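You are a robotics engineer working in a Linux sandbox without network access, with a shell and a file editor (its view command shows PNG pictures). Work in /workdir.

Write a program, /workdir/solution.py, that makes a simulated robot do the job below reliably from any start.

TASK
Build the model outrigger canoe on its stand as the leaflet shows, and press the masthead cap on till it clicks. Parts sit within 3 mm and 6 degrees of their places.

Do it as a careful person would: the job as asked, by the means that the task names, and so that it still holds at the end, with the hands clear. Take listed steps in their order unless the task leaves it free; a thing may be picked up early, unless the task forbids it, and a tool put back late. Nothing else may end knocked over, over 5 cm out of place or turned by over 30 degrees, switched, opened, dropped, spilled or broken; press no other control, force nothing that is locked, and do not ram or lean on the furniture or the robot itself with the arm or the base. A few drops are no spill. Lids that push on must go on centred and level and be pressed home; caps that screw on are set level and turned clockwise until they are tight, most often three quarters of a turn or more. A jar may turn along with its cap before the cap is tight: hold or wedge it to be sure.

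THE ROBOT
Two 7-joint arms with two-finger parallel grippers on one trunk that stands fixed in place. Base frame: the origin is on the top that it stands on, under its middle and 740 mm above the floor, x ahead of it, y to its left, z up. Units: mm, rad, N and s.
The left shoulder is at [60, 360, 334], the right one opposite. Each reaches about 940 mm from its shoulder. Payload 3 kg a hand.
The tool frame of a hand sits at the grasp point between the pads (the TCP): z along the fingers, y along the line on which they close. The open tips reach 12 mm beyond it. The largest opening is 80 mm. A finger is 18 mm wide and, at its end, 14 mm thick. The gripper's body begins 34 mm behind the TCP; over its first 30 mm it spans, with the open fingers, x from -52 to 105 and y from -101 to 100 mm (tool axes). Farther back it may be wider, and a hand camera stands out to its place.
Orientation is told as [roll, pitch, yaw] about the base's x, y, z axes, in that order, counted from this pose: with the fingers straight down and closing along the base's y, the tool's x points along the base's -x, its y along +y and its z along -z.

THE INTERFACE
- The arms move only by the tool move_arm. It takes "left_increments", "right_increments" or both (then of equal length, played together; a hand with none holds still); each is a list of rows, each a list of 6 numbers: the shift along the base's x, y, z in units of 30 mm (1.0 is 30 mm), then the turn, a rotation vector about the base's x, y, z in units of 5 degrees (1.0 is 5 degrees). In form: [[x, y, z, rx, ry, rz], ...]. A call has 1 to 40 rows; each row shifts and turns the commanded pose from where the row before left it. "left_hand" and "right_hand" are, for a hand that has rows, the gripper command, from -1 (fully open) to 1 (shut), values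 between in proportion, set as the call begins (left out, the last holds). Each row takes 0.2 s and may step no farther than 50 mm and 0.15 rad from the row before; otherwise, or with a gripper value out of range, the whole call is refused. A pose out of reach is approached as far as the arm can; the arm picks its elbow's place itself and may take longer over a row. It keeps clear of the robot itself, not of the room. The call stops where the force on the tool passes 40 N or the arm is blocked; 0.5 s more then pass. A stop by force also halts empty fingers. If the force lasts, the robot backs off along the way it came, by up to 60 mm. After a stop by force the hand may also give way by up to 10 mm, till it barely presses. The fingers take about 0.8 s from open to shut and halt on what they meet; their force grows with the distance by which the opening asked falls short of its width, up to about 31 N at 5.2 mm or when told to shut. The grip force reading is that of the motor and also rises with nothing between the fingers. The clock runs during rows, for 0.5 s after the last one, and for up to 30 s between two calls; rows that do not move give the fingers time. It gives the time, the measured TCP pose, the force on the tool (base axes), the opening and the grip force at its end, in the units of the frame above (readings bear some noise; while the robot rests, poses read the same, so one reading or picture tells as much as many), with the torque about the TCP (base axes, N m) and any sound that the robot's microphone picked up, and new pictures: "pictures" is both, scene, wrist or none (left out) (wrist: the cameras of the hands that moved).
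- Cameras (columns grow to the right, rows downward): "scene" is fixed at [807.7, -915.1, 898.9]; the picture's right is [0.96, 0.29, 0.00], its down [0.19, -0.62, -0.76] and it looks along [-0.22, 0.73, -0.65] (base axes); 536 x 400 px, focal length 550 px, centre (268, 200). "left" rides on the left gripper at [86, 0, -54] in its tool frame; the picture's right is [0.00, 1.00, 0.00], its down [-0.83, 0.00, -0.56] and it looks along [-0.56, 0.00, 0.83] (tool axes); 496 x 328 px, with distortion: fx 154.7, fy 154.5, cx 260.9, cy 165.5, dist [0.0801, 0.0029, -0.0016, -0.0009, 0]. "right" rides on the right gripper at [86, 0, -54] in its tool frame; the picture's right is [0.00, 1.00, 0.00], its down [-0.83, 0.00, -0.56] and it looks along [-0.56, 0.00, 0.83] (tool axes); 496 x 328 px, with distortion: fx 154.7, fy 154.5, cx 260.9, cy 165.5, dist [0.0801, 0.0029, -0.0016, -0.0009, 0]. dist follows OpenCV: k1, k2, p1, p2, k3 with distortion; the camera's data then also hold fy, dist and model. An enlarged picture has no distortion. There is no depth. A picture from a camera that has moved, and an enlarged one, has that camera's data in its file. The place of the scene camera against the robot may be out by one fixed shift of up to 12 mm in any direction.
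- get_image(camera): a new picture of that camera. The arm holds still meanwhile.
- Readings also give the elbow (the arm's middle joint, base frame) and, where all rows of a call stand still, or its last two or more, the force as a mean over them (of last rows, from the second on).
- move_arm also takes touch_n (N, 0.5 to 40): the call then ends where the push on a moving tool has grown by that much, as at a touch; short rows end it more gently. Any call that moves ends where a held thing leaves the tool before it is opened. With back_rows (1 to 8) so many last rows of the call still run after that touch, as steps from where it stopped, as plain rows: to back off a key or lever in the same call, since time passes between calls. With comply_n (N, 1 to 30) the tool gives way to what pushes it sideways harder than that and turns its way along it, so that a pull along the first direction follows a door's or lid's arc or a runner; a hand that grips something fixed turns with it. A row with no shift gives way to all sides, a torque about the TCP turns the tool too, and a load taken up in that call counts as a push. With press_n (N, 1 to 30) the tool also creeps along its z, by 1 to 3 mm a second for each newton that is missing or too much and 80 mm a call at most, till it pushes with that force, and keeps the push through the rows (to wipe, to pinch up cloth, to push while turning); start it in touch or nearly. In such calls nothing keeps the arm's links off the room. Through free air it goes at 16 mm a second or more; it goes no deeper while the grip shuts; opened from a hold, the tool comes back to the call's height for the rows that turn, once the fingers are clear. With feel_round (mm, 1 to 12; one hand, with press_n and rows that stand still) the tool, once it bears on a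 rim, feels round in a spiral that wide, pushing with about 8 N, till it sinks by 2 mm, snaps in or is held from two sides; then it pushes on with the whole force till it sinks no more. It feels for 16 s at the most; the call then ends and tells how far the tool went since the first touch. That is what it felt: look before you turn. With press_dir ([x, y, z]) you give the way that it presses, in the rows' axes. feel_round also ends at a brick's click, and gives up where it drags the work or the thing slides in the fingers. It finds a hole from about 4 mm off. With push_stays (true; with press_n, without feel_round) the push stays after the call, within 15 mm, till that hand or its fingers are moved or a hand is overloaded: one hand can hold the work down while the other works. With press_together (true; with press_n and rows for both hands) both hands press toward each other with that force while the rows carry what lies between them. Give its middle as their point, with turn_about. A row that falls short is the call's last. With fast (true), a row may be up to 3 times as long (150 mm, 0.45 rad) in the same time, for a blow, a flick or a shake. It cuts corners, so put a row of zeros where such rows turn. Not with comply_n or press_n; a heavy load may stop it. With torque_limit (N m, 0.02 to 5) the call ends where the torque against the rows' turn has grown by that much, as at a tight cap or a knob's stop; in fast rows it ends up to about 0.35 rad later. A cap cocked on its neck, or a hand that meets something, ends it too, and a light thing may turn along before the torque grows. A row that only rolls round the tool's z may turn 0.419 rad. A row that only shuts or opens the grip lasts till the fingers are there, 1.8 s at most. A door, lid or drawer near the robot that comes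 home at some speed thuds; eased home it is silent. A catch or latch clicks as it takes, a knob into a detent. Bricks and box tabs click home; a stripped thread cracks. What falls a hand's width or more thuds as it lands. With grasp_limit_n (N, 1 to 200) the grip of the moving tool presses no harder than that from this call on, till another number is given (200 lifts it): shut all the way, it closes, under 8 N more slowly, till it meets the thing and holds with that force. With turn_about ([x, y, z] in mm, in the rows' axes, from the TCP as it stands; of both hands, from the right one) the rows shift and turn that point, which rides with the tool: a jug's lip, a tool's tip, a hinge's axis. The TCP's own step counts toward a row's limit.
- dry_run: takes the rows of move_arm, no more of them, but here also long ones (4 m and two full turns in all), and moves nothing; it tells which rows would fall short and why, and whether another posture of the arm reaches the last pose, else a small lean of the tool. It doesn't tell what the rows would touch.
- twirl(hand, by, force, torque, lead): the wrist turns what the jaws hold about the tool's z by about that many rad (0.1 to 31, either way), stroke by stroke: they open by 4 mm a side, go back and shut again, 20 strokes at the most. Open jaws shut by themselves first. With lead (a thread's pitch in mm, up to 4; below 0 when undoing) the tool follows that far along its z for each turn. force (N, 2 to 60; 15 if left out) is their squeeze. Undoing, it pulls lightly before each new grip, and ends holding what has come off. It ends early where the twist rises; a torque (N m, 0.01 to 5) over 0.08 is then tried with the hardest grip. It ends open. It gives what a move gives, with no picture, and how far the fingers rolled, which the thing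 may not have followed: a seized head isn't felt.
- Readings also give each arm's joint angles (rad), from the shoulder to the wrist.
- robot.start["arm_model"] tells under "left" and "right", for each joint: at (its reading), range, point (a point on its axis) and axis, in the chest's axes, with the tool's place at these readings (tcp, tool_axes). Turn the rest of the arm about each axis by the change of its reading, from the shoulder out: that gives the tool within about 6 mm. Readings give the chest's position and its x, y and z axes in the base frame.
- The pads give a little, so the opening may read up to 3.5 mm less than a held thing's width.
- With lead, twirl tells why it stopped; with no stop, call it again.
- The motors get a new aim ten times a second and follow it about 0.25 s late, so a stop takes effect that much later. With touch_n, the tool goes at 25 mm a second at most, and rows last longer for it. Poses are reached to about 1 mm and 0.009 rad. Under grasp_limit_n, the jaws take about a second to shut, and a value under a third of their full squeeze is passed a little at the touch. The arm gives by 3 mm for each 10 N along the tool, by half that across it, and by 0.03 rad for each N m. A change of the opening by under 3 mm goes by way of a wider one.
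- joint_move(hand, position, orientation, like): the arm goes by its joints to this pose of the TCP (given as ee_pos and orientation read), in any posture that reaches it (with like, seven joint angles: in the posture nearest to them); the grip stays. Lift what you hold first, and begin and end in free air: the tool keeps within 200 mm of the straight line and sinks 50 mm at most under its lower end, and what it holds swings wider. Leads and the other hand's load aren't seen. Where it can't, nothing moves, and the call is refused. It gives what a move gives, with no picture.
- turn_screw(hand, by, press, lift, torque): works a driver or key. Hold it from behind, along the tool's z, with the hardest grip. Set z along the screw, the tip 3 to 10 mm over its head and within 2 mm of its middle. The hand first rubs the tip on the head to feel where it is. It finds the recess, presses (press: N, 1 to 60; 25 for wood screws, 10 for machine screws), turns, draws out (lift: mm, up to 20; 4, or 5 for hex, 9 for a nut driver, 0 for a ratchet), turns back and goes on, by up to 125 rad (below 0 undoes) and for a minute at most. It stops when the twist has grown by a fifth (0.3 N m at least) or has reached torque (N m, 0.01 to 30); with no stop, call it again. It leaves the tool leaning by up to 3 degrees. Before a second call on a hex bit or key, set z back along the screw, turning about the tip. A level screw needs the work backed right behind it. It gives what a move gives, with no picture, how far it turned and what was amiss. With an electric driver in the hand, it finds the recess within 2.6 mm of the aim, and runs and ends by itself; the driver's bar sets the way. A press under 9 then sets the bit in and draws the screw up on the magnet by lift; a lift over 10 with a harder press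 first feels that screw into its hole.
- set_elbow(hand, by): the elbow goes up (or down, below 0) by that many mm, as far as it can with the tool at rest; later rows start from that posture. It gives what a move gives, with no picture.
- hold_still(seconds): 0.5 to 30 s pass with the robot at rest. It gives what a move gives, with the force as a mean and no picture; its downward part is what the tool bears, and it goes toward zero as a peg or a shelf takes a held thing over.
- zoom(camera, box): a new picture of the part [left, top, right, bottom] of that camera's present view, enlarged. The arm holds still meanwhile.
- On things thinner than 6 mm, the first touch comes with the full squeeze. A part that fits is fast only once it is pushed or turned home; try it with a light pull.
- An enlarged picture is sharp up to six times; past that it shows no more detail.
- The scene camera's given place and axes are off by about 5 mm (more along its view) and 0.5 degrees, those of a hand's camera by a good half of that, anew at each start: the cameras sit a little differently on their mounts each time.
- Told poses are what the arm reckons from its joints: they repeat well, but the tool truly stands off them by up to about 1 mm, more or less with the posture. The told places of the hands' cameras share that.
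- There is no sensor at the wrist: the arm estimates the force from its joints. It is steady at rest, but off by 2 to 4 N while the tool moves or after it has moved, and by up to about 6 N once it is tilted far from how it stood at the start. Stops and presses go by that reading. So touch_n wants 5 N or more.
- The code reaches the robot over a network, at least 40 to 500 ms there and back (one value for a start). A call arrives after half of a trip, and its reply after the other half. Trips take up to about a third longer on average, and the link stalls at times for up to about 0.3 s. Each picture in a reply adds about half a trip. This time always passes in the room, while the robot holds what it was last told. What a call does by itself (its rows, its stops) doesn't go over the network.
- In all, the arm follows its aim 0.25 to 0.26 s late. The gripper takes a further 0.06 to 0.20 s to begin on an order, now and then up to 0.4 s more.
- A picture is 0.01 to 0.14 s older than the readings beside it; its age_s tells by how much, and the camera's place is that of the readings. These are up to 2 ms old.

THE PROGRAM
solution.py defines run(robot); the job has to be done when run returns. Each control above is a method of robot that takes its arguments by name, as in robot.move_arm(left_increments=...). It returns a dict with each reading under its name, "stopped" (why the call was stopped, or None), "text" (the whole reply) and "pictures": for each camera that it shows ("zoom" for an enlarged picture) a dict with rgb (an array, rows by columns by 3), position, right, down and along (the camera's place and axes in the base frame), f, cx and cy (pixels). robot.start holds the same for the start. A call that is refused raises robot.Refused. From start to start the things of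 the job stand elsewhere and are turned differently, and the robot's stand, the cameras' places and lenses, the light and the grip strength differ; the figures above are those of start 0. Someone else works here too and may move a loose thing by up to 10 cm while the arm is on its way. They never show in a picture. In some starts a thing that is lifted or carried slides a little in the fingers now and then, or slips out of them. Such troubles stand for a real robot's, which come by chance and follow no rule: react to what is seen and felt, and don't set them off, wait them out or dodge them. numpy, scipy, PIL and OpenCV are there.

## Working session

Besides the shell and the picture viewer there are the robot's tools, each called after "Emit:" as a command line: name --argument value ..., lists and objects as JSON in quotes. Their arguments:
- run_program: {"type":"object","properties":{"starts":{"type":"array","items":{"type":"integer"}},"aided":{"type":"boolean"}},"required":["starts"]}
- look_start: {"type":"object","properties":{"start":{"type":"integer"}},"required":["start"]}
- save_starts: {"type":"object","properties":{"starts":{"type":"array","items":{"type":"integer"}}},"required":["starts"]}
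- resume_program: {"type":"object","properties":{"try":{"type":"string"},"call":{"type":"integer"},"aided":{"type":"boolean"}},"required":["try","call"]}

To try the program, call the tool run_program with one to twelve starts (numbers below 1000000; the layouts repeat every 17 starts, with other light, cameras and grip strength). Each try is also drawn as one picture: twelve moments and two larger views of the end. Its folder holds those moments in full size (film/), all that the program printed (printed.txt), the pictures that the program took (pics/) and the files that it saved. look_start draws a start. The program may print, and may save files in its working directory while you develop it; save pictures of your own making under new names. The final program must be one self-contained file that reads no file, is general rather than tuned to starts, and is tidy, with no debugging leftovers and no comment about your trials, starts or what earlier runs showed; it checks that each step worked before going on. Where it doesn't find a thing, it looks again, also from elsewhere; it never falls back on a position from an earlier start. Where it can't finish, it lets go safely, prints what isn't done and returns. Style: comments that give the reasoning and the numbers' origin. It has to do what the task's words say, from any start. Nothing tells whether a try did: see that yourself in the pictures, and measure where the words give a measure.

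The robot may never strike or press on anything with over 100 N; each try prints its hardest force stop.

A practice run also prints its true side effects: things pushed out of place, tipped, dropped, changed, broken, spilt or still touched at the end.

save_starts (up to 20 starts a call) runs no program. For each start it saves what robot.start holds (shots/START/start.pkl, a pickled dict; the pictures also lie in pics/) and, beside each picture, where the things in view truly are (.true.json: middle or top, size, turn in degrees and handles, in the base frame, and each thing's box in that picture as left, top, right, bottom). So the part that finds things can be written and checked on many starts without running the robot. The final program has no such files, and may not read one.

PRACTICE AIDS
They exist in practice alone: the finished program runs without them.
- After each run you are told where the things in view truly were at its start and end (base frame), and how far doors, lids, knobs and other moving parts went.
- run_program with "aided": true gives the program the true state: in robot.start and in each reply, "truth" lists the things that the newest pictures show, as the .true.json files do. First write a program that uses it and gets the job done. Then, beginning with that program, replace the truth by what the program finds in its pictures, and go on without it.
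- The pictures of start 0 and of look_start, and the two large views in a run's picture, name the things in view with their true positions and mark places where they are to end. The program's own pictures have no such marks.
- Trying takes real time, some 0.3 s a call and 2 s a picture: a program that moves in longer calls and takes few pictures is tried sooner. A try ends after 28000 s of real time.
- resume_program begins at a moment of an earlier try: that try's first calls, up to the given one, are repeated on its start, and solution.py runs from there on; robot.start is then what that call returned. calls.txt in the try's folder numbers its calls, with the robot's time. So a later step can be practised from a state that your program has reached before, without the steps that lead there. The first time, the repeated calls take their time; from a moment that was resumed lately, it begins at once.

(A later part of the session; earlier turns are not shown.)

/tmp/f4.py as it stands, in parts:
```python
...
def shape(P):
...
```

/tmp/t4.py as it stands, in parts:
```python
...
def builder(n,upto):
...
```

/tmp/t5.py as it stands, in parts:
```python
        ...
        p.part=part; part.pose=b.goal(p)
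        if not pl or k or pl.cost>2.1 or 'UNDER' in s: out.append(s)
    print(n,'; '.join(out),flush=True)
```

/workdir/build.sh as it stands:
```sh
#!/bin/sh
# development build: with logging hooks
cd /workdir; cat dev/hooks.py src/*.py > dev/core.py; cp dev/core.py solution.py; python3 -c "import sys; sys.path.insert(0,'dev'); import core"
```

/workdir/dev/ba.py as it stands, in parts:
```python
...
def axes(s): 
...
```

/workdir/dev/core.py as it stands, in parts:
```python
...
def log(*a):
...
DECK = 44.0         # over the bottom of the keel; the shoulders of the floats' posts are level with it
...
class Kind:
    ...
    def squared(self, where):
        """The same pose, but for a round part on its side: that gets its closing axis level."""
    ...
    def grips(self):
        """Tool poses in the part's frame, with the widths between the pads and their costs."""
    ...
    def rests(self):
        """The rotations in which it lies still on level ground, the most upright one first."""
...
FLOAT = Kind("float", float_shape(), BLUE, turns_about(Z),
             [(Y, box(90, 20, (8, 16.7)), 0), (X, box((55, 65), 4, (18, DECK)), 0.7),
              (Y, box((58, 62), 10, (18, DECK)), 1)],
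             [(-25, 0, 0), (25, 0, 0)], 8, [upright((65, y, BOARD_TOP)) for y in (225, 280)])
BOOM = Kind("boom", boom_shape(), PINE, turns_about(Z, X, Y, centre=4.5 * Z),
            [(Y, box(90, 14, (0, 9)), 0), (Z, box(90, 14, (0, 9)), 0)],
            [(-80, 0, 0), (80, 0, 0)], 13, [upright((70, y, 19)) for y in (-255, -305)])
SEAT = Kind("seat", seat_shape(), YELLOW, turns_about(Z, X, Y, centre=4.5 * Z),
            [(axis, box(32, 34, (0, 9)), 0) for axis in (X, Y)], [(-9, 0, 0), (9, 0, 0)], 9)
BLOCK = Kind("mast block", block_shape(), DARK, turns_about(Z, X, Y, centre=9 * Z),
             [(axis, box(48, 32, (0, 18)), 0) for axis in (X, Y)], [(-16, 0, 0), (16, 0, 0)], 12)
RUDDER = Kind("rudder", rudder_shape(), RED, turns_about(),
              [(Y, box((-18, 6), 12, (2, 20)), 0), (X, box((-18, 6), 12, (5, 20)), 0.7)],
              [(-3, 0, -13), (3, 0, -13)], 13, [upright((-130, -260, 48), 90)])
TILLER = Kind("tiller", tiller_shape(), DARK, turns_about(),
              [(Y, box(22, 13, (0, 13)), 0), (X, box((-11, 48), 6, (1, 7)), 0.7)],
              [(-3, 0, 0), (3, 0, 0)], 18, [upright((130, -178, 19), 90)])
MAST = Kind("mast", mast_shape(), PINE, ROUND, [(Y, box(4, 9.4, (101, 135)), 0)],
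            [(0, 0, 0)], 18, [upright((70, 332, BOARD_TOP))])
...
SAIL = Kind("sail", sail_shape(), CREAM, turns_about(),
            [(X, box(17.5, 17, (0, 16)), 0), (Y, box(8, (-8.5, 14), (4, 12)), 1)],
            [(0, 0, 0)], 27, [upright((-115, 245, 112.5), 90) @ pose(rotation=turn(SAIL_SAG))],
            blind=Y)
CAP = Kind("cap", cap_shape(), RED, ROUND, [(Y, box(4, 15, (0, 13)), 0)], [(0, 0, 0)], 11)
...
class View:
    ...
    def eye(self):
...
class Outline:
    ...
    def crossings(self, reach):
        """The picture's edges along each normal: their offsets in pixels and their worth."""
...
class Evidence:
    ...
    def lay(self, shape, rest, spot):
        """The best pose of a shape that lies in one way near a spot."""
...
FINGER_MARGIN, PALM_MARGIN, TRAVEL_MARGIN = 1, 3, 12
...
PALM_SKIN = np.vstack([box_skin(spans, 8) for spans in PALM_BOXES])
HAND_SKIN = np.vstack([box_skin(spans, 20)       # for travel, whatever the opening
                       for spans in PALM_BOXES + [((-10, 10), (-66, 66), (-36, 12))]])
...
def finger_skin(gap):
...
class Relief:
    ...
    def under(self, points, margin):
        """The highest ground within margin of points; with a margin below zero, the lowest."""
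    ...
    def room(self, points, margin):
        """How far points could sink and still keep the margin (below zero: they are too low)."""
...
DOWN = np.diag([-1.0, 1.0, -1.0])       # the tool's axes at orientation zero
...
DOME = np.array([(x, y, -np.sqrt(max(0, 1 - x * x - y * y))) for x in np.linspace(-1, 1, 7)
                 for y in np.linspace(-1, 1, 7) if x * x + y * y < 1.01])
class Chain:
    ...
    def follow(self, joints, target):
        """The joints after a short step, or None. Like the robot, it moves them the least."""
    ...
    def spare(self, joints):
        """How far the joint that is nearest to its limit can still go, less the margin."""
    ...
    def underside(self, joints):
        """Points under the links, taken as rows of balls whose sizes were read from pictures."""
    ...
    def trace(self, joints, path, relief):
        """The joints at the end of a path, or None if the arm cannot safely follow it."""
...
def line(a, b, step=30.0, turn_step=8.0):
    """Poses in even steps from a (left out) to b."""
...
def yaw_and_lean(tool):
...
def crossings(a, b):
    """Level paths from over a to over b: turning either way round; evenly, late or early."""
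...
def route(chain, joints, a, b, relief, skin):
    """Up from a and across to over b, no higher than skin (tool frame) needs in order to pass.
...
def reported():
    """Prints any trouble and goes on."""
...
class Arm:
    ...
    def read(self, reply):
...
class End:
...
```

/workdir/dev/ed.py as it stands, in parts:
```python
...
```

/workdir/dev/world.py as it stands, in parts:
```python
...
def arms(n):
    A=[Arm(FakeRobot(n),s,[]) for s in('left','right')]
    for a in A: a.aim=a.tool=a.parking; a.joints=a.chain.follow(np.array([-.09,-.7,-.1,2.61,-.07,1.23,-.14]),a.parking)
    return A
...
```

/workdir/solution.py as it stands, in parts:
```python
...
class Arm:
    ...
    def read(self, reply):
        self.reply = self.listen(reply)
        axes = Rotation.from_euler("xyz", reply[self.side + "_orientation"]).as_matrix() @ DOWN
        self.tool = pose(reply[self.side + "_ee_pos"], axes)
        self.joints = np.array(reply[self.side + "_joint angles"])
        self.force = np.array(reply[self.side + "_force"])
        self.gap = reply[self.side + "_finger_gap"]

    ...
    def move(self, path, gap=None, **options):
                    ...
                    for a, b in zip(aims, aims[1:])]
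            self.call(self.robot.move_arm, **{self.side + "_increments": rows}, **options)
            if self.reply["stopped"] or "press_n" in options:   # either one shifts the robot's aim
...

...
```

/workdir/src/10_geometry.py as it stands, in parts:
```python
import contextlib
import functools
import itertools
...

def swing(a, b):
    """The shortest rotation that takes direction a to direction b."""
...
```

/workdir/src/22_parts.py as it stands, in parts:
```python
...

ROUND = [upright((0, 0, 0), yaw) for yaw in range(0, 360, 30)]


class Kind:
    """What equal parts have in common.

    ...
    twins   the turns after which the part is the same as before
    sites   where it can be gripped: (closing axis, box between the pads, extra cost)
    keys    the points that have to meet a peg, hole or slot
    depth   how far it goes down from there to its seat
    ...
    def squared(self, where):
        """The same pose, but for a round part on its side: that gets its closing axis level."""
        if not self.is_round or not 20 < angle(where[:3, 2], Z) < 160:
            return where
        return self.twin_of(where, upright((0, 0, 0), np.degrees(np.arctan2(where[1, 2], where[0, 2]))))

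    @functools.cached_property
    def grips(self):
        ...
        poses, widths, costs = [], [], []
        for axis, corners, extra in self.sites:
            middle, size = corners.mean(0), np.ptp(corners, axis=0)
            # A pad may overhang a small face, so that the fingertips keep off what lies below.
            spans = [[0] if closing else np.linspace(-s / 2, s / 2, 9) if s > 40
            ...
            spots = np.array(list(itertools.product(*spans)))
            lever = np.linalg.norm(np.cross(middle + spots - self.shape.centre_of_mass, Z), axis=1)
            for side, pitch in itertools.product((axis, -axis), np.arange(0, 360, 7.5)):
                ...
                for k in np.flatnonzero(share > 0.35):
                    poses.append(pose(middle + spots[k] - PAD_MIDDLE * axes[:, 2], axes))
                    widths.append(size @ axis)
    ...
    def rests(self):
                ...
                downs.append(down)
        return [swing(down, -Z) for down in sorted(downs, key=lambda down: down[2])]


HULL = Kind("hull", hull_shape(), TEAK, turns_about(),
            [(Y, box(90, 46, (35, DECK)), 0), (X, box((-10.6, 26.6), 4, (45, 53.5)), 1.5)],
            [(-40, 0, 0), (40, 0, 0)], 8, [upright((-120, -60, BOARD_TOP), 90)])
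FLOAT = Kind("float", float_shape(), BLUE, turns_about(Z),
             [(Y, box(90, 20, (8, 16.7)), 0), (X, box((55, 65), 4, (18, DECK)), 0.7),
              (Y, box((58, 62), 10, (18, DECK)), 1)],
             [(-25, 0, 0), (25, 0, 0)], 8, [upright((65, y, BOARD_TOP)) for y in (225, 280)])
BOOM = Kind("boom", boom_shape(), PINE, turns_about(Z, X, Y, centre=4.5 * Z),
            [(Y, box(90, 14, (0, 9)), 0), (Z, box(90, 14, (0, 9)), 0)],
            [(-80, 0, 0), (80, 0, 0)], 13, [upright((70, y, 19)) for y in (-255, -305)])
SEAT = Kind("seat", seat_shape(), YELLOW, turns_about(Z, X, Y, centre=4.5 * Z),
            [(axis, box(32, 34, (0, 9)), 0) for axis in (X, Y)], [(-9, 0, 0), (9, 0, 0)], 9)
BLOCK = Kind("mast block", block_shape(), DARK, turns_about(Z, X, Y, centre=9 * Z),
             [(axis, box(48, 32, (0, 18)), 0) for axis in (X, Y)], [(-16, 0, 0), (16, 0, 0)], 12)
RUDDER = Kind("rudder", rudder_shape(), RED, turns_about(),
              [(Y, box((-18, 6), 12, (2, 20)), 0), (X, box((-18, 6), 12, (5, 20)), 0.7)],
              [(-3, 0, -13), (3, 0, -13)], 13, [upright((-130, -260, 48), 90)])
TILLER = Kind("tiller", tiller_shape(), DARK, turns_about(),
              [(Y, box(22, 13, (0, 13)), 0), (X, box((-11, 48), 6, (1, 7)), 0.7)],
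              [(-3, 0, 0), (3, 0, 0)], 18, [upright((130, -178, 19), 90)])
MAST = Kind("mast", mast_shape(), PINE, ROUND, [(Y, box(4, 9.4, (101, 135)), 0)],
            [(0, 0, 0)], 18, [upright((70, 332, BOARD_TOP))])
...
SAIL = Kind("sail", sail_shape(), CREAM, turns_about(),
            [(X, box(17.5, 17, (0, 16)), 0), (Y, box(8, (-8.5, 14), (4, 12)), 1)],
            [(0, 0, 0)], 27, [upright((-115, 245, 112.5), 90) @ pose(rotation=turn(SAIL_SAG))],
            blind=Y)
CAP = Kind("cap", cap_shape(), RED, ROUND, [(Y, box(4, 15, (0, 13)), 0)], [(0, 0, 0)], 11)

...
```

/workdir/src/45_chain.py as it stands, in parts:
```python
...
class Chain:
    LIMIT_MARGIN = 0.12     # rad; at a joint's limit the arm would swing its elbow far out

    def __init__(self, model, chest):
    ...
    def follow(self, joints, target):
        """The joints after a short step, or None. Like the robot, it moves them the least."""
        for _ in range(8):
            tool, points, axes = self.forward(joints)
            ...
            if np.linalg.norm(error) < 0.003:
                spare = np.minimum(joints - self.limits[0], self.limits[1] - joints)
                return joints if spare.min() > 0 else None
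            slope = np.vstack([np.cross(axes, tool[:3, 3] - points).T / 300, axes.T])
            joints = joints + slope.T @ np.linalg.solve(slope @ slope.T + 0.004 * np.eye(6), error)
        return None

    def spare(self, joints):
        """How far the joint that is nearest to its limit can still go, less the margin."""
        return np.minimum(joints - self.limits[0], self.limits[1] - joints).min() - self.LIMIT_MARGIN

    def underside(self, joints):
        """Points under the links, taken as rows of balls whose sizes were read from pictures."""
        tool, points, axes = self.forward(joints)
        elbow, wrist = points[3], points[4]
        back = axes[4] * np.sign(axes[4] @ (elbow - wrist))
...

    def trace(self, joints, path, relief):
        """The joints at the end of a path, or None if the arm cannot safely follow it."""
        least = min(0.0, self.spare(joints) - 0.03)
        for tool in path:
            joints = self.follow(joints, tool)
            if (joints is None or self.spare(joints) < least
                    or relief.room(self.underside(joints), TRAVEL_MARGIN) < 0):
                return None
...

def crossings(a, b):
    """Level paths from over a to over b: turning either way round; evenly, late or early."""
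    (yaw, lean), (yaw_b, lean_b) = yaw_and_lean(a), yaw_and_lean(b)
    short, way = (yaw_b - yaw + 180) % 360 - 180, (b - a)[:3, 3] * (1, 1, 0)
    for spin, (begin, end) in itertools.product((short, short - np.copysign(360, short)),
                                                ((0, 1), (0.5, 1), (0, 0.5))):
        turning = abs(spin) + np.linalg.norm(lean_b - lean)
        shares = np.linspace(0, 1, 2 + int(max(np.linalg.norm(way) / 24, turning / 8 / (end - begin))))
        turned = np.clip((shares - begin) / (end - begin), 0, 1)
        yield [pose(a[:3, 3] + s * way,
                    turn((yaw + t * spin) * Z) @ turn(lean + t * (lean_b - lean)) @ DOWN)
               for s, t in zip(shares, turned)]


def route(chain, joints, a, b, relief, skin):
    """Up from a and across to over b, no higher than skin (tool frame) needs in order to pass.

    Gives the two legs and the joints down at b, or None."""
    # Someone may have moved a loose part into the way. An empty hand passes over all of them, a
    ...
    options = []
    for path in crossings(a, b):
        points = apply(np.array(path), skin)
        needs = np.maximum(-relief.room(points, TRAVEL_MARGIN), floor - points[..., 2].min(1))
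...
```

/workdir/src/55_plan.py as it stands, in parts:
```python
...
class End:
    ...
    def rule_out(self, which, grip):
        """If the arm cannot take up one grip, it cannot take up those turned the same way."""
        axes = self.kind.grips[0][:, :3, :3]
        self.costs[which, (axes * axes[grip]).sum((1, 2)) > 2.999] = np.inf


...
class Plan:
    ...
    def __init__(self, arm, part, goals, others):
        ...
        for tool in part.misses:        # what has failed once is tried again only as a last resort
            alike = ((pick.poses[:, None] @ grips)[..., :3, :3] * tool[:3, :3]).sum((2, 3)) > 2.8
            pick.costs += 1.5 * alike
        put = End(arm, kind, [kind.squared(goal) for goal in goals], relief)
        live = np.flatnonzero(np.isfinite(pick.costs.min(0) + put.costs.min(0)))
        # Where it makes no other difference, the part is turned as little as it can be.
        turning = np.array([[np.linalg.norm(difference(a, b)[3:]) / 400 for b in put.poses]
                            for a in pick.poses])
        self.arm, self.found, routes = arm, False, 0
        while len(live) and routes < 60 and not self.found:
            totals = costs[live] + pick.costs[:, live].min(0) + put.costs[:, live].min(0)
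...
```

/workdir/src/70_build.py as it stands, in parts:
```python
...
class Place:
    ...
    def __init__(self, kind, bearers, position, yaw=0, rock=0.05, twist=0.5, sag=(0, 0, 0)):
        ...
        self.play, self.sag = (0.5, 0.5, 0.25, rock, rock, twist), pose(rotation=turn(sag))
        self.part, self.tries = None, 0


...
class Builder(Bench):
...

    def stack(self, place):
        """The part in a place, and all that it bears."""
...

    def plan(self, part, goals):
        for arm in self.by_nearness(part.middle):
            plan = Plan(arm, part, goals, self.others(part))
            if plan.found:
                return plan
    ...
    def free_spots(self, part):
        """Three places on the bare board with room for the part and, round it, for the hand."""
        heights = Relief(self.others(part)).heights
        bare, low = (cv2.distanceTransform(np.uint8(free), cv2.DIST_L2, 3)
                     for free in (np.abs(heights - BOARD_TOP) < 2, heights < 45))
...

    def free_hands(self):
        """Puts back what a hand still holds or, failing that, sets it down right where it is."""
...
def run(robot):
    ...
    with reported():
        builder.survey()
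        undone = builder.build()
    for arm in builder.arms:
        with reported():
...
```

```bash
cd /workdir && cat > /tmp/t6.py <<'E'
exec(open('/tmp/t4.py').read().split("if __name__")[0])
ims=[]
for n,upto,kind in ((6,5,SEAT),(12,5,SEAT),(7,11,CAP)):
    b=builder(n,upto); part=[p for p in b.loose() if p.kind is kind][0]; rel=Relief(b.others(part)); al=Relief(b.others())
    print(n,part.middle,'leaflet',b.leaflet.pose[:3,3],turn_of(b.leaflet.pose[:3,:3]))
    for arm in b.by_nearness(part.middle)[:2 if kind is CAP else 1]:
        e=End(arm,kind,kind.squared(part.pose)@kind.twins,rel); idx=np.argwhere(np.isfinite(e.costs)); print(arm.side,'sieve',len(idx))
        idx=idx[np.argsort(e.costs[np.isfinite(e.costs)]+kind.grips[2][idx[:,1]])]; seen={}
        for a,g in idx[:6000]:
            t=e.tool(a,g); key=tuple(t[:3,:3].round(2).ravel())
            if key in seen or fouls(kind,g): continue
            e.examine(a,g)
            if np.isfinite(e.costs[a,g]):
                r=route(arm.chain,arm.joints,arm.aim,backed(t),al,HAND_SKIN); y,l=yaw_and_lean(t)
                seen[key]=f'{y:.0f}/{l[1]:.0f}'+('+' if r and arm.chain.trace(r[2],[t],rel) is not None else '')
                if len(seen)>45: break
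        print(' '.join(seen.values()))
    h=al.heights; c=(part.middle[:2]-Relief.CORNER).astype(int); ims.append(cv2.applyColorMap(np.uint8(np.sqrt(h[c[0]-200:c[0]+200,c[1]-200:c[1]+200].clip(0,300)/300)*255),cv2.COLORMAP_JET)[...,::-1].copy())
sheet([ims],'/workdir/pics/a.png')
E
python3 /tmp/t6.py
```

```text
6 [ 336.  -347.     4.5] leaflet [344.87 -79.98   0.  ] [0. 0. 3.]
right sieve 227

12 [ 322.  -286.     4.5] leaflet [344.94  15.65   0.  ] [ 0.  0. -2.]
right sieve 302
123/7 33/-15 123/15 123/0 -147/15 33/-8 33/-22 123/22 -147/22 -147/7 33/-30 -147/30 -147/38 -147/45
7 [684. -48.   9.] leaflet [307.87 -50.02   0.  ] [ 0.  0. -3.]
right sieve 90
-9/38 -9/53 -9/45
left sieve 90
-9/38 -9/53 -9/45
```

View /workdir/pics/a.png

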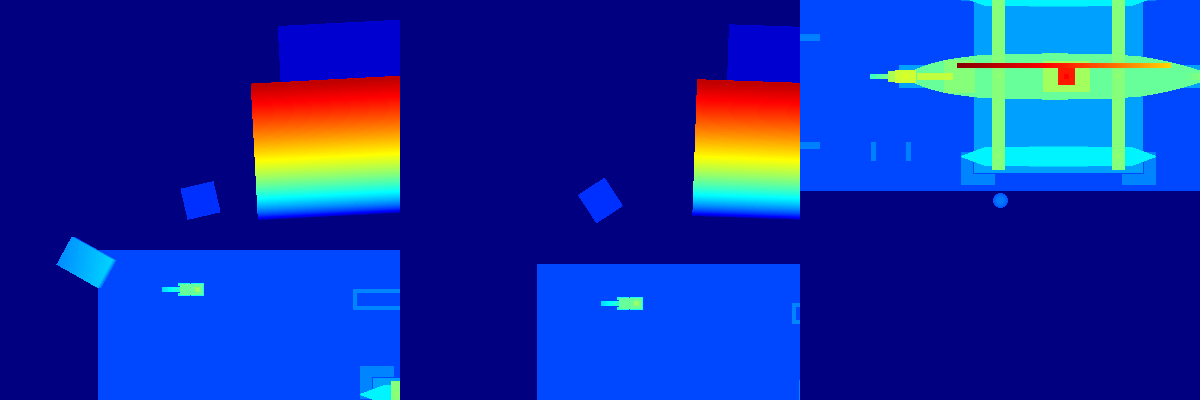

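```bash
cd /workdir && cat > /tmp/t7.py <<'E'
exec(open('/tmp/t4.py').read().split("if __name__")[0])
def why(chain,joints,path,relief):
    least=min(0.0,chain.spare(joints)-0.03)
    for i,tool in enumerate(path):
        j=chain.follow(joints,tool)
        if j is None: return f'ik@{i}/{len(path)} {joints.round(2)}'
        if chain.spare(j)<least: return f'limit j{np.minimum(j-chain.limits[0],chain.limits[1]-j).argmin()+1}@{i}/{len(path)} {j.round(2)}'
        u=chain.underside(j)
        if relief.room(u,TRAVEL_MARGIN)<0:
            k=(u[:,2]-relief.under(u,TRAVEL_MARGIN)).argmin(); return f'link{k//(4*len(DOME))}@{i}/{len(path)} {u[k].round()}'
        joints=j
    return 'ok '+str(joints.round(2))
def tryit(arm,t,al):
    p=next(crossings(arm.aim,backed(t))); return why(arm.chain,arm.joints,p+line(p[-1],backed(t))+[t],al)
if __name__=='__main__':
  b=builder(12,5); part=[p for p in b.loose() if p.kind is SEAT][0]; arm=b.arms[1]; print(arm.chain.limits, arm.chain.points[0])
  for y,l in ((123,0),(123,15),(33,-8),(33,-22),(33,-30),(-57,0),(-57,-15),(-57,15)):
    t=pose((322,-286,14),turn(y*Z)@turn(l*Y)@DOWN); print(y,l,Relief(b.others(part)).room(apply(t,PALM_SKIN),3).round(),tryit(arm,t,Relief(b.others())))
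  b=builder(6,5); part=[p for p in b.loose() if p.kind is SEAT][0]; arm=b.arms[1]
  for y,l in ((103,0),(103,15),(103,30),(13,0),(13,-22),(13,22),(-77,0),(-77,-15),(-77,15)):
    t=pose((336,-347,14),turn(y*Z)@turn(l*Y)@DOWN); R=Relief(b.others(part)); print(y,l,R.room(apply(t,PALM_SKIN),3).round(),R.room(apply(t,finger_skin(38)),1).round(),tryit(arm,t,Relief(b.others())))
E
python3 /tmp/t7.py; python3 - <<'E'
import sys; sys.path.insert(0,'/workdir/dev')
import lay
for n in (6,12,7): print([(t['name'],t['centre'],t['size'],t['yaw']) for t in lay.truths(n) if t['name'].split()[-1] in('leaflet','seat','cap')])
E
```

```text
[[-2.86 -1.73 -2.86  0.1  -2.86 -0.58 -3.65]
 [ 2.86  1.73  2.86  3.04  2.86  3.12  2.08]] [  60.1 -360.1  334. ]
123 0 -31.0 limit j4@19/29 [ 0.57 -0.92 -0.31  2.94 -0.28  1.11 -1.64]
123 15 27.0 limit j4@20/31 [ 0.57 -0.97 -0.1   2.92 -0.37  1.19 -1.5 ]
33 -8 -77.0 limit j4@9/20 [ 0.23 -1.06  0.02  2.99  0.07  1.08 -0.37]
33 -22 16.0 limit j4@6/20 [ 0.18 -1.24 -0.06  2.96  0.06  1.11 -0.36]
33 -30 -1.0 limit j4@5/22 [ 0.09 -1.18 -0.09  2.94  0.02  1.07 -0.33]
-57 0 -89.0 limit j4@11/21 [-0.12 -0.95  0.42  2.94  0.37  1.14  0.96]
-57 -15 -154.0 limit j4@12/23 [-0.12 -1.12  0.58  2.93  0.29  1.17  1.08]
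-57 15 -47.0 limit j4@14/23 [-0.14 -0.75  0.27  2.92  0.45  1.13  0.81]
103 0 -40.0 1.0 limit j4@16/26 [ 0.39 -0.91 -0.36  2.93 -0.32  1.11 -1.49]
103 15 -144.0 -1.0 limit j4@18/28 [ 0.38 -0.88 -0.16  2.95 -0.43  1.12 -1.32]
103 30 -188.0 -2.0 limit j4@20/31 [ 0.39 -0.83  0.02  2.93 -0.54  1.2  -1.15]
13 0 -79.0 1.0 limit j4@8/18 [ 0.05 -0.87 -0.    2.94 -0.    1.07 -0.18]
13 -22 -148.0 -1.0 limit j4@4/18 [ 0.01 -1.18 -0.07  2.93 -0.    1.08 -0.2 ]
13 22 -47.0 -1.0 ok [ 0.02  0.27  0.03  2.8  -0.17  0.45 -0.01]
-77 0 -51.0 1.0 limit j4@13/23 [-0.29 -0.91  0.36  2.93  0.31  1.11  1.13]
-77 -15 -155.0 -1.0 limit j4@15/25 [-0.3  -1.01  0.57  2.96  0.25  1.07  1.27]
-77 15 -46.0 -1.0 limit j4@16/25 [-0.29 -0.74  0.19  2.93  0.42  1.08  0.96]
[('stern seat', [336.0, -347.0, 5.0], [32.0, 34.0, 9.0], 13.0), ('masthead cap', [491.0, 108.0, 21.0], [15.0, 15.0, 18.0], 123.0), ('canoe leaflet', [249.0, -85.0, 133.0], [420.0, 193.0, 265.0], 93.0)]
[('stern seat', [322.0, -286.0, 5.0], [32.0, 34.0, 9.0], -57.0), ('masthead cap', [595.0, 397.0, 9.0], [15.0, 15.0, 18.0], 153.0), ('canoe leaflet', [249.0, 19.0, 133.0], [420.0, 193.0, 265.0], 88.0)]
[('stern seat', [364.0, -405.0, 5.0], [32.0, 34.0, 9.0], 130.0), ('masthead cap', [684.0, -48.0, 9.0], [15.0, 15.0, 18.0], -129.0), ('canoe leaflet', [212.0, -45.0, 133.0], [420.0, 193.0, 265.0], 87.0)]
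```

```bash
cd /workdir && cat > /tmp/e.py <<'E'
exec(open('/workdir/dev/ed.py').read())
sub('45_chain.py','''    LIMIT_MARGIN = 0.12     # rad; at a joint's limit the arm would swing its elbow far out
''','''    # In rad. At a joint's limit the arm would swing its elbow far out; at the elbow's it just stops.
    LIMIT_MARGINS = np.array([0.12, 0.12, 0.12, 0.02, 0.12, 0.12, 0.12])
''','''        return np.minimum(joints - self.limits[0], self.limits[1] - joints).min() - self.LIMIT_MARGIN
''','''        return (np.minimum(joints - self.limits[0], self.limits[1] - joints) - self.LIMIT_MARGINS).min()
''')
sub('22_parts.py','range(0, 360, 30)]','range(0, 360, 15)]',
'''    sites   where it can be gripped: (closing axis, box between the pads, extra cost)
''','''    sites   where it can be gripped
''',
'''class Kind:
''','''# A site for a grip: the closing axis and the box between the pads, both turned by yaw, and a cost
# for sites that hold less firmly.
Site = collections.namedtuple("Site", "axis corners cost yaw", defaults=(0, 0))


def box_sites(x, y, z):
    """Across either pair of sides or, where the hand has no room for that, from corner to corner."""
    return [Site(X, box(x, y, z)), Site(Y, box(x, y, z)),
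            Site(X, box(np.hypot(x, y) - 0.5, 2, z), 1.5, np.degrees(np.arctan2(y, x)))]


class Kind:
''',
'''        """The same pose, but for a round part on its side: that gets its closing axis level."""
        if not self.is_round or not 20 < angle(where[:3, 2], Z) < 160:
            return where
        return self.twin_of(where, upright((0, 0, 0), np.degrees(np.arctan2(where[1, 2], where[0, 2]))))
''','''        """The same pose; but a round part is spun about its axis till its own y is level."""
        if not self.is_round:
            return where
        is_lying = 20 < angle(where[:3, 2], Z) < 160
        heading = np.degrees(np.arctan2(where[1, 2], where[0, 2])) if is_lying else 0
        return self.twin_of(where, upright((0, 0, 0), heading))
''',
'''        for axis, corners, extra in self.sites:
            middle, size = corners.mean(0), np.ptp(corners, axis=0)
''','''        for axis, corners, extra, yaw in self.sites:
            frame, middle, size = upright((0, 0, 0), yaw), corners.mean(0), np.ptp(corners, axis=0)
''',
'''np.cross(middle + spots - self.shape.centre_of_mass, Z), axis=1)''','''(apply(frame, middle + spots) - self.shape.centre_of_mass)[:, :2], axis=1)''',
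'''poses.append(pose(middle''','''poses.append(frame @ pose(middle''',
'''[(Y, box(90, 46, (35, DECK)), 0), (X, box((-10.6, 26.6), 4, (45, 53.5)), 1.5)]''','''[Site(Y, box(90, 46, (35, DECK))), Site(X, box((-10.6, 26.6), 4, (45, 53.5)), 1.5)]''',
'''[(Y, box(90, 20, (8, 16.7)), 0), (X, box((55, 65), 4, (18, DECK)), 0.7),
              (Y, box''','''[Site(Y, box(90, 20, (8, 16.7))), Site(X, box((55, 65), 4, (18, DECK)), 0.7),
              Site(Y, box''',
'''[(Y, box(90, 14, (0, 9)), 0), (Z, box(90, 14, (0, 9)), 0)]''','''[Site(Y, box(90, 14, (0, 9))), Site(Z, box(90, 14, (0, 9)))]''',
'''[(axis, box(32, 34, (0, 9)), 0) for axis in (X, Y)]''','''box_sites(32, 34, (0, 9))''',
'''[(axis, box(48, 32, (0, 18)), 0) for axis in (X, Y)]''','''box_sites(48, 32, (0, 18))''',
'''[(Y, box((-18, 6), 12, (2, 20)), 0), (X, box''','''[Site(Y, box((-18, 6), 12, (2, 20))), Site(X, box''',
'''[(Y, box(22, 13, (0, 13)), 0), (X, box''','''[Site(Y, box(22, 13, (0, 13))), Site(X, box''',
'''[(Y, box(4, 9.4, (101, 135)), 0)]''','''[Site(Y, box(4, 9.4, (101, 135)))]''',
'''[(X, box(17.5, 17, (0, 16)), 0), (Y, box''','''[Site(X, box(17.5, 17, (0, 16))), Site(Y, box''',
'''[(Y, box(4, 15, (0, 13)), 0)]''','''[Site(Y, box(4, 15, (0, 13)))]''')
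sub('10_geometry.py','import contextlib\n','import collections\nimport contextlib\n')
sub('55_plan.py','''        turning = np.array([[np.linalg.norm(difference(a, b)[3:]) / 400 for b in put.poses]
                            for a in pick.poses])
''','''        turning = turn_between(pick.poses[:, None], put.poses) / 400
''',
'''            alike = ((pick.poses[:, None] @ grips)[..., :3, :3] * tool[:3, :3]).sum((2, 3)) > 2.8
            pick.costs += 1.5 * alike
''','''            pick.costs += 1.5 * (turn_between(pick.poses[:, None] @ grips, tool) < 25)
''','[kind.squared(goal) for goal in goals], relief)','np.array([kind.squared(goal) for goal in goals]), relief)',
'''        axes = self.kind.grips[0][:, :3, :3]
        self.costs[which, (axes * axes[grip]).sum((1, 2)) > 2.999] = np.inf
''','''        grips = self.kind.grips[0]
        self.costs[which, turn_between(grips, grips[grip]) < 2] = np.inf
''')
sub('10_geometry.py','''def swing(a, b):''','''def turn_between(a, b):
    """The angle between two poses, or stacks of poses."""
    trace = (a[..., :3, :3] * b[..., :3, :3]).sum((-1, -2))
    return np.degrees(np.arccos(np.clip((trace - 1) / 2, -1, 1)))


def swing(a, b):''')
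E
python3 /tmp/e.py; ./build.sh; sed -i 's/if not pl or k or pl.cost>2.1/if not pl or k or pl.cost>2.1 or (n,part.kind) in((7,CAP),(11,CAP))/' /tmp/t5.py; time (python3 /tmp/t5.py 0 1 2 3 4 5 6 7 8 > /tmp/o1 &  python3 /tmp/t5.py 9 10 11 12 13 14 15 16 > /tmp/o2; wait); cat /tmp/o1 /tmp/o2
```

```text
0 cap aside 0.8 lean 27 aside 0.1 lean 0 aside 0.1 lean 0
1 
2 float 4.3
3 cap aside 0.1 lean 2 aside 0.1 lean 0 aside 0.1 lean 0
4 
5 
6 seat 4.6
7 cap STUCK
8 
9 
10 
11 cap 1.8
12 seat 3.0
13 cap aside 0.3 lean 0 aside 3.8 lean 60 1.7
14 
15 
16 
real	2m15.194s
user	3m33.441s
sys	0m2.517s
```

```bash
cd /workdir && cat > /tmp/e.py <<'E'
exec(open('/workdir/dev/ed.py').read())
sub('45_chain.py','''        """The joints after a short step, or None. Like the robot, it moves them the least."""
''','''        """The joints after a short step, and whether it gets there. They move the least they can."""
''','''                spare = np.minimum(joints - self.limits[0], self.limits[1] - joints)
                return joints if spare.min() > 0 else None
''','''                return joints, True
''','''0.004 * np.eye(6), error)
        return None
''','''0.004 * np.eye(6), error)
        return joints, False
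''','''            joints = self.follow(joints, tool)
            if (joints is None or self.spare(joints) < least
''','''            joints, arrives = self.follow(joints, tool)
            if (not arrives or self.spare(joints) < least
''','''                return None
        return joints

''','''                return None
        return joints

    def can_end(self, joints, path, relief):
        """A quick test of the last pose of a path alone."""
        for tool in path[4::4]:
            joints, _ = self.follow(joints, tool)
        return self.trace(joints, path[-1:], relief, 0.0) is not None

''','''    def trace(self, joints, path, relief):''','''    def trace(self, joints, path, relief, least=None):''',
'''        least = min(0.0, self.spare(joints) - 0.03)
''','''        if least is None:       # a joint that is within its margin already has to get out of it
            least = min(0.0, self.spare(joints) - 0.02)
''')
between('45_chain.py','def crossings(','def route(','''def crossings(a, b):
    """For each way round of turning, level paths from a to over b: turning evenly, late and early."""
    (yaw, lean), (yaw_b, lean_b) = yaw_and_lean(a), yaw_and_lean(b)
    short, way = (yaw_b - yaw + 180) % 360 - 180, (b - a)[:3, 3] * (1, 1, 0)

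    def path(spin, begin, end):
        turning = abs(spin) + np.linalg.norm(lean_b - lean)
        rows = int(max(np.linalg.norm(way) / 24, turning / 8 / (end - begin)))
        shares = np.linspace(0, 1, rows + 2)[:, None]
        turned = np.clip((shares - begin) / (end - begin), 0, 1)
        axes = turn((yaw + turned * spin) * Z) @ turn(lean + turned * (lean_b - lean)) @ DOWN
        return list(map(pose, a[:3, 3] + shares * way, axes))

    return [[path(spin, *timing) for timing in ((0, 1), (0.5, 1), (0, 0.5))]
            for spin in (short, short - np.copysign(360, short))]


''')
sub('45_chain.py','''    for path in crossings(a, b):
''','''    for path in sum((paths for paths in crossings(a, b)
                     if chain.can_end(joints, paths[0] + line(paths[0][-1], b), relief)), []):
''')
sub('55_plan.py','''        """If the arm cannot take up one grip, it cannot take up those turned the same way."""
        grips = self.kind.grips[0]
        self.costs[which, turn_between(grips, grips[grip]) < 2] = np.inf
''','''        """If the arm cannot take up one grip, it cannot take up those that are nearly the same."""
        for costs, where in zip(self.costs, self.poses):
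            tool, k = inverse(where) @ self.tool(which, grip), np.flatnonzero(np.isfinite(costs))
            grips = self.kind.grips[0][k]
            is_near = np.linalg.norm((grips - tool)[:, :3, 3], axis=1) < 25
            costs[k[is_near & (turn_between(grips, tool) < 5)]] = np.inf
''','routes < 60','routes < 250')
E
python3 /tmp/e.py; ./build.sh; cat > /tmp/t8.py <<'E'
exec(open('/tmp/t4.py').read().split("if __name__")[0])
print({k.name:len(k.grips[0]) for k in KINDS})
for n in (0,3,13,7):
    b=builder(n,11); part=[p for p in b.loose()][0]; t=time.time(); print(n)
    pl=b.plan(part,b.goal(b.places[11])@CAP.twins); print('time',time.time()-t)
    if not pl:
        spots=[upright(sp,y) for sp in b.free_spots(part) for y in range(0,360,30)]
        q=b.plan(part,spots@part.shape.resting(CAP.rests[0])); print('time',time.time()-t)
        if q: part.pose=q.goal; print(q.goal[:3,3]); b.plan(part,b.goal(b.places[11])@CAP.twins); print('time',time.time()-t)
E
python3 /tmp/t8.py | cut -c1-190
```

```text
{'hull': 20832, 'sail': 21212, 'mast': 8600, 'float': 23616, 'boom': 16608, 'rudder': 37912, 'tiller': 31056, 'mast block': 35128, 'seat': 31544, 'cap': 12352}
0
time 1.583362102508545
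time 2.1226656436920166
3Traceback (most recent call last):
  File "/tmp/t8.py", line 5, in <module>
    pl=b.plan(part,b.goal(b.places[11])@CAP.twins); print('time',time.time()-t)
  File "/workdir/dev/core.py", line 2058, in plan
    plan = Plan(arm, part, goals, self.others(part))
  File "/workdir/dev/core.py", line 1517, in __init__
    coming = route(arm.chain, arm.joints, arm.aim, backed(grasp), all_around, HAND_SKIN)
  File "/workdir/dev/core.py", line 1232, in route
    for path in sum((paths for paths in crossings(a, b)
                ~~~^^^^^^^^^^^^^^^^^^^^^^^^^^^^^^^^^^^^
                     if chain.can_end(joints, paths[0] + line(paths[0][-1], b), relief)), []):
                     ^^^^^^^^^^^^^^^^^^^^^^^^^^^^^^^^^^^^^^^^^^^^^^^^^^^^^^^^^^^^^^^^^^^^^^^^
  File "/workdir/dev/core.py", line 1233, in <genexpr>
    if chain.can_end(joints, paths[0] + line(paths[0][-1], b), relief)), []):
       ~~~~~~~~~~~~~^^^^^^^^^^^^^^^^^^^^^^^^^^^^^^^^^^^^^^^^^^^^^^^^^^
  File "/workdir/dev/core.py", line 1189, in can_end
    joints, _ = self.follow(joints, tool)
                ~~~~~~~~~~~^^^^^^^^^^^^^^
  File "/workdir/dev/core.py", line 1150, in follow
    tool, points, axes = self.forward(joints)
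                         ~~~~~~~~~~~~^^^^^^^^
  File "/workdir/dev/core.py", line 1138, in forward
    turns = Rotation.from_rotvec(self.axes * (joints - self.zero)[:, None]).as_matrix()
                                              ~~~~~~~^~~~~~~~~~~
ValueError: setting an array element with a sequence. The requested array has an inhomogeneous shape after 1 dimensions. The detected shape was (2,) + inhomogeneous part.
```

```bash
cd /workdir && cat > /tmp/e.py <<'E'
exec(open('/workdir/dev/ed.py').read())
sub('55_plan.py','np.array([kind.squared(goal) for goal in goals]), relief)','goals, relief)')
sub('22_parts.py','''        return [swing(down, -Z) for down in sorted(downs, key=lambda down: down[2])]
''','''        return [self.squared(pose(rotation=swing(down, -Z)))[:3, :3]
                for down in sorted(downs, key=lambda down: down[2])]
''')
E
python3 /tmp/e.py; ./build.sh; sed -i 's/-.14\]),a.parking)/-.14]),a.parking)[0]/' dev/world.py;  python3 /tmp/t8.py | cut -c1-190 | tail -n +2
```

```text
0
time 0.7001979351043701
time 1.2219023704528809
3
plan left cap cost 2.35 grip (7.40 0.00 13.3) 15.00 31.00 31.00 [-51.00 (-0.00 13.0 0.00)] [-105.00 (-0.00 -75.0 0.00)] high 255.28 tries 1 90
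time 0.48999953269958496
13
plan left cap cost 2.65 grip (8.97 0.00 12.9) 15.00 31.00 31.00 [-86.00 (0.00 -7.50 -0.00)] [45.00 (-0.00 82.5 0.00)] high 255.79 tries 4 44
time 0.4806652069091797
7
time 1.2682740688323975
time 2.438976526260376
```

```bash
cd /workdir && cat > /tmp/t9.py <<'E'
exec(open('/tmp/t4.py').read().split("if __name__")[0])
def why(chain,joints,path,relief):
    for i,tool in enumerate(path):
        j,ok=chain.follow(joints,tool)
        if not ok: return f'ik@{i}/{len(path)}'
        if chain.spare(j)<0: return f'limit j{np.minimum(j-chain.limits[0],chain.limits[1]-j).argmin()+1}@{i}/{len(path)}'
        u=chain.underside(j)
        if relief.room(u,TRAVEL_MARGIN)<0:
            k=(u[:,2]-relief.under(u,TRAVEL_MARGIN)).argmin(); return f'link{k//(4*len(DOME))}@{i}/{len(path)} {u[k].round()}'
        joints=j
    return 'ok '+str(joints.round(2))
def tryit(arm,t,al): return [why(arm.chain,arm.joints,p[0]+line(p[0][-1],backed(t))+[t],al) for p in crossings(arm.aim,backed(t))]
if __name__=='__main__':
  b=builder(7,11); part=b.loose()[0]; R=Relief(b.others(part))
  for y,l in ((180,0),(180,15),(180,-15),(180,-22),(180,-30),(0,38),(0,45)):
    t=pose((688,-48,15),turn(y*Z)@turn(l*Y)@DOWN); P=apply(t,PALM_SKIN); k=(P[:,2]-R.under(P,3)).argmin()
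    print(y,l,R.room(P,3).round(),PALM_SKIN[k].round(),P[k].round(),R.room(apply(t,finger_skin(21)),1).round(1),[tryit(a,t,R) for a in b.arms])
E
python3 /tmp/t9.py
```

```text
180 0 -24.0 [-52.   3. -45.] [636. -51.  60.] 2.0 [['link2@35/37 [579.   4. 210.]', 'limit j7@13/37'], ['limit j7@13/36', 'link2@32/36 [558. -86. 296.]']]
180 15 -35.0 [-52.  -3. -45.] [626. -45.  45.] 0.1 [['link2@34/38 [553. -17. 251.]', 'limit j7@14/38'], ['limit j7@15/38', 'link2@32/38 [560. -85. 292.]']]
180 -15 -8.0 [-52.  -3. -45.] [649. -45.  72.] 0.1 [['ik@24/38', 'limit j7@13/38'], ['limit j7@14/38', 'link2@36/38 [558. -92. 287.]']]
180 -22 17.0 [110. -12. -50.] [809. -36.  20.] -5.8 [['ik@24/39', 'limit j7@13/39'], ['limit j7@14/39', 'ik@25/39']]
180 -30 0.0 [110. -12. -50.] [808. -36.   3.] -3.9 [['ik@24/40', 'limit j7@14/40'], ['limit j7@14/40', 'ik@25/40']]
0 38 15.0 [-52. -17. -45.] [757. -65.  18.] -1.9 [['ik@20/38', 'limit j7@31/64'], ['ik@18/35', 'limit j7@18/64']]
0 45 7.0 [-52. -17. -45.] [757. -65.  10.] -0.8 [['ik@19/38', 'limit j7@32/65'], ['ik@17/35', 'limit j7@18/65']]
```

```bash
cd /workdir && cat > /tmp/e.py <<'E'
exec(open('/workdir/dev/ed.py').read())
sub('70_build.py','''        self.part, self.tries = None, 0
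''','''        self.on_stand = bearers[0].on_stand @ self.on_bearer if bearers else self.on_bearer
        self.part, self.tries = None, 0
''','''    def stack(self, place):''','''    def to_come(self, raised=0):
        """The finished model as it will stand, or so many mm higher."""
        return [Thing("", place.kind.shape, shifted(self.stand.pose @ place.on_stand, raised * Z))
                for place in self.places]

    def stack(self, place):''',
'''    def plan(self, part, goals):
        for arm in self.by_nearness(part.middle):
            plan = Plan(arm, part, goals, self.others(part))
''','''    def plan(self, part, goals, obstacles=None):
        for arm in self.by_nearness(part.middle):
            plan = Plan(arm, part, goals, obstacles or self.others(part))
''','''        heights = Relief(self.others(part)).heights
''','''        heights = Relief(self.others(part) + self.to_come()).heights
''','''    def free_hands(self):''','''    def clear_ground(self):
        """Moves the parts that the growing model would put out of reach, while they can be had."""
        for part in self.parts:
            if part.pose is not None and not part.is_measured:      # the holders are out of the way
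                turn_at = [place.kind for place in self.places].index(part.kind)
                # The pose is only a guess so far; the 25 mm are to be on the safe side.
                obstacles = [self.board, self.stand] + self.to_come(25)[:turn_at]
                if not self.plan(part, part.kind.squared(part.pose) @ part.kind.twins, obstacles):
                    log("in the way", part.name)
                    for _ in range(3):
                        with reported():
                            self.locate(part)
                            self.lay_aside(part)
                            break
                        self.free_hands()

    def free_hands(self):''',
'''        builder.survey()
''','''        builder.survey()
        builder.clear_ground()
''')
E
python3 /tmp/e.py; ./build.sh; cat > /tmp/t10.py <<'E'
exec(open('/tmp/t4.py').read().split("if __name__")[0])
core.log=lambda *a:None
def aside(b,part):
    spots=[upright(sp,y) for sp in b.free_spots(part) for y in range(0,360,30)]
    for rest in part.kind.rests:
        q=b.plan(part,spots@part.shape.resting(rest))
        if q: return q
if sys.argv[1]=='c':
  for n in range(17):
    b=builder(n,0); b.locate=lambda p:None
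    for p in b.parts: p.is_measured=p.kind in(SAIL,MAST,RUDDER,TILLER,BOOM)
    def la(p): q=aside(b,p); print(n,p.name,q and (round(q.cost,1),q.goal[:3,3]-b.board.pose[:3,3]))
    b.lay_aside=la; b.clear_ground()
else:
  rng=np.random.default_rng(int(sys.argv[1])); res=collections.Counter(); t0=time.time()
  while time.time()-t0<float(sys.argv[2]):
    n=int(rng.integers(17)); upto,kind=[(1,FLOAT),(5,SEAT),(6,BLOCK),(11,CAP)][rng.integers(4)]
    b=builder(n,upto); part=[p for p in b.loose() if p.kind is kind][-1]; R=Relief(b.others(part))
    a=rng.uniform(0,6.28); c=part.middle*(1,1,0)+rng.uniform(40,100)*np.array([np.cos(a),np.sin(a),0]); sk=np.vstack([kind.shape.skin(400)[0],kind.shape.corners])
    p=upright(c,turn_of(part.pose[:3,:3])[2]+rng.uniform(-30,30))@kind.shape.resting(np.eye(3)); h=R.under(apply(p,sk),6)
    if np.ptp(h)>1 or h.max()>13 or apply(p,sk)[:,0].max()>b.board.pose[0,3]+195: continue
    part.pose=shifted(p,h.max()*Z); t=time.time()
    pl=b.plan(part,np.concatenate([b.goal(q)@kind.twins for q in b.places if q.kind is kind]))
    r='ok' if pl else 'aside' if aside(b,part) else 'STUCK'; res[kind.name,r]+=1
    if r=='STUCK': print(n,kind.name,(part.middle-b.board.pose[:3,3]).round(),turn_of(p[:3,:3])[2].round(),round(time.time()-t))
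  print(sorted(res.items()))
E
(python3 /tmp/t10.py c > /tmp/o1; python3 /tmp/t10.py 2 100 >> /tmp/o1) & python3 /tmp/t10.py 1 150 > /tmp/o2; wait; cat /tmp/o1 /tmp/o2
```

```text
7 cap (np.float64(0.3), array([ -57., -321.,   12.]))
7 cap [ 108. -115.   21.] -135.0 7
15 seat [-300. -296.    4.] 71.0 6
6 seat [-283. -237.    4.] 40.0 5
[(('cap', 'STUCK'), 1), (('cap', 'ok'), 70), (('float', 'ok'), 9), (('mast block', 'ok'), 49), (('seat', 'STUCK'), 2), (('seat', 'aside'), 2), (('seat', 'ok'), 40)]
6 seat [-315. -259.    4.] -3.0 4
13 seat [  -2. -117.   16.] -147.0 4
13 seat [   7. -135.   16.] -175.0 4
15 seat [-271. -310.    4.] 85.0 7
[(('cap', 'ok'), 95), (('float', 'ok'), 6), (('mast block', 'ok'), 83), (('seat', 'STUCK'), 4), (('seat', 'aside'), 2), (('seat', 'ok'), 77)]
```

```bash
cd /workdir && (python3 -m pyflakes solution.py 2>&1 | head); cat > /tmp/smoke.py <<'E'
# runs the whole program against a kinematic stand-in whose pictures are blank and whose fits always agree
exec(open('/tmp/t4.py').read().split("if __name__")[0])
core.dump=lambda *a:None
L=[]; core.log=lambda *a:L.append(' '.join(hooks._f(x) for x in a))
n=int(sys.argv[1]); b=builder(n,0)
class R:
    class Refused(Exception): pass
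    def __init__(s): s.t={a.side:a.tool for a in b.arms}; s.j={a.side:a.joints for a in b.arms}; s.j0=dict(s.j); s.g={'left':80,'right':80}; s.clock=0; s.A={a.side:a for a in b.arms}
    def rep(s,**k):
        d=dict(stopped=None,clock=s.clock,text='',**k)
        for h,t in s.t.items(): d.update({h+'_ee_pos':t[:3,3],h+'_orientation':Rotation.from_matrix(t[:3,:3]@DOWN).as_euler('xyz'),h+'_joint angles':s.j[h],h+'_force':[0,0,0],h+'_finger_gap':s.g[h]})
        return d
    def move_arm(s,**k):
        h='left' if 'left_increments' in k else 'right'; rows=np.array(k[h+'_increments']); assert 1<=len(rows)<=40
        for r in rows:
            assert np.linalg.norm(r[:3])*30<=50 and np.radians(np.linalg.norm(r[3:])*5)<=.15,r
            s.t[h]=pose(s.t[h][:3,3]+30*r[:3],turn(5*r[3:])@s.t[h][:3,:3]); s.j[h],ok=s.A[h].chain.follow(s.j[h],s.t[h]); s.clock+=.2
            if not ok or s.A[h].chain.spare(s.j[h])<-.05: print('reach',h,s.t[h][:3,3],s.j[h])
        if h+'_hand' in k: s.g[h]=(1-k[h+'_hand'])*40 or b.carry.plan.width-1
        return s.rep(heard='snap' if b.places[10].part else None)
    def hold_still(s,seconds): return s.rep()
    def joint_move(s,hand,position,orientation,like): s.t[hand]=pose(position,DOWN); s.j[hand]=s.j0[hand]; return s.rep()
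    def zoom(s,camera,box): return dict(pictures=dict(zoom=dict(rgb=np.full((328,496,3),100),f=150,cx=248,cy=164)))
r=R()
for a in b.arms: a.robot=r; a.grey=np.full(3,100.); a.sounds=b.sounds; a.is_parked=True
for p in b.parts: p.is_measured=p.kind is not CAP
def fi(s,things,views,others,spread,frame=None,search=True): s.things=things; s.before=[t.pose for t in things]; s.frame=np.eye(4); s.change=np.zeros(6); s.score=.95; s.count=100; np.array(spread,float).reshape(6)
Fit.__init__=fi
b.clear_ground(); print([p.kind.name for p in b.build()],r.clock)
for a in b.arms: b.park(a)
print('\n'.join(l[:150] for l in L if 'TROUBLE' in l))
b.places[10].part=None; b.set_right(b.parts[[p.kind for p in b.parts].index(SAIL)],b.places[10]); b.take_stock(b.loose())
E
time python3 /tmp/smoke.py 7 2>&1 | tail -20 | cut -c1-200
```

```text
python3.13: No module named pyflakes
TROUBLE the hand has no room to grip the cap
TROUBLE the hand has no room to grip the cap
TROUBLE the hull does not sit as it should
TROUBLE the hull does not sit as it should
TROUBLE the hull does not sit as it should
TROUBLE the hull does not sit as it should
TROUBLE the hull does not sit as it should
TROUBLE the hull does not sit as it should
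TROUBLE the hull does not sit as it should
TROUBLE the hull does not sit as it should
Traceback (most recent call last):
  File "/tmp/smoke.py", line 32, in <module>
    b.places[10].part=None; b.set_right(b.parts[[p.kind for p in b.parts].index(SAIL)],b.places[10]); b.take_stock(b.loose())
                            ~~~~~~~~~~~^^^^^^^^^^^^^^^^^^^^^^^^^^^^^^^^^^^^^^^^^^^^^^^^^^^^^^^^^^^^^
  File "/workdir/dev/core.py", line 2163, in set_right
    goal = self.goal(place)
  File "/workdir/dev/core.py", line 1995, in goal
    base = first.kind.twin_of(first.pose, self.stand.pose)
           ^^^^^^^^^^
AttributeError: 'NoneType' object has no attribute 'kind'
real	0m57.153s
user	0m56.498s
sys	0m0.456s
```

```bash
cd /workdir && sed -i 's/^Fit.__init__=fi/Fit.__init__=fi; core.LIMIT_MM=5; core.ways_to_lie=lambda *a:[(0,np.eye(4))]/' /tmp/smoke.py; time python3 /tmp/smoke.py 7 2>&1 | tail -12 | cut -c1-200
```

```text
[] 475.79999999998154

real	0m21.982s
user	0m21.732s
sys	0m0.396s
```

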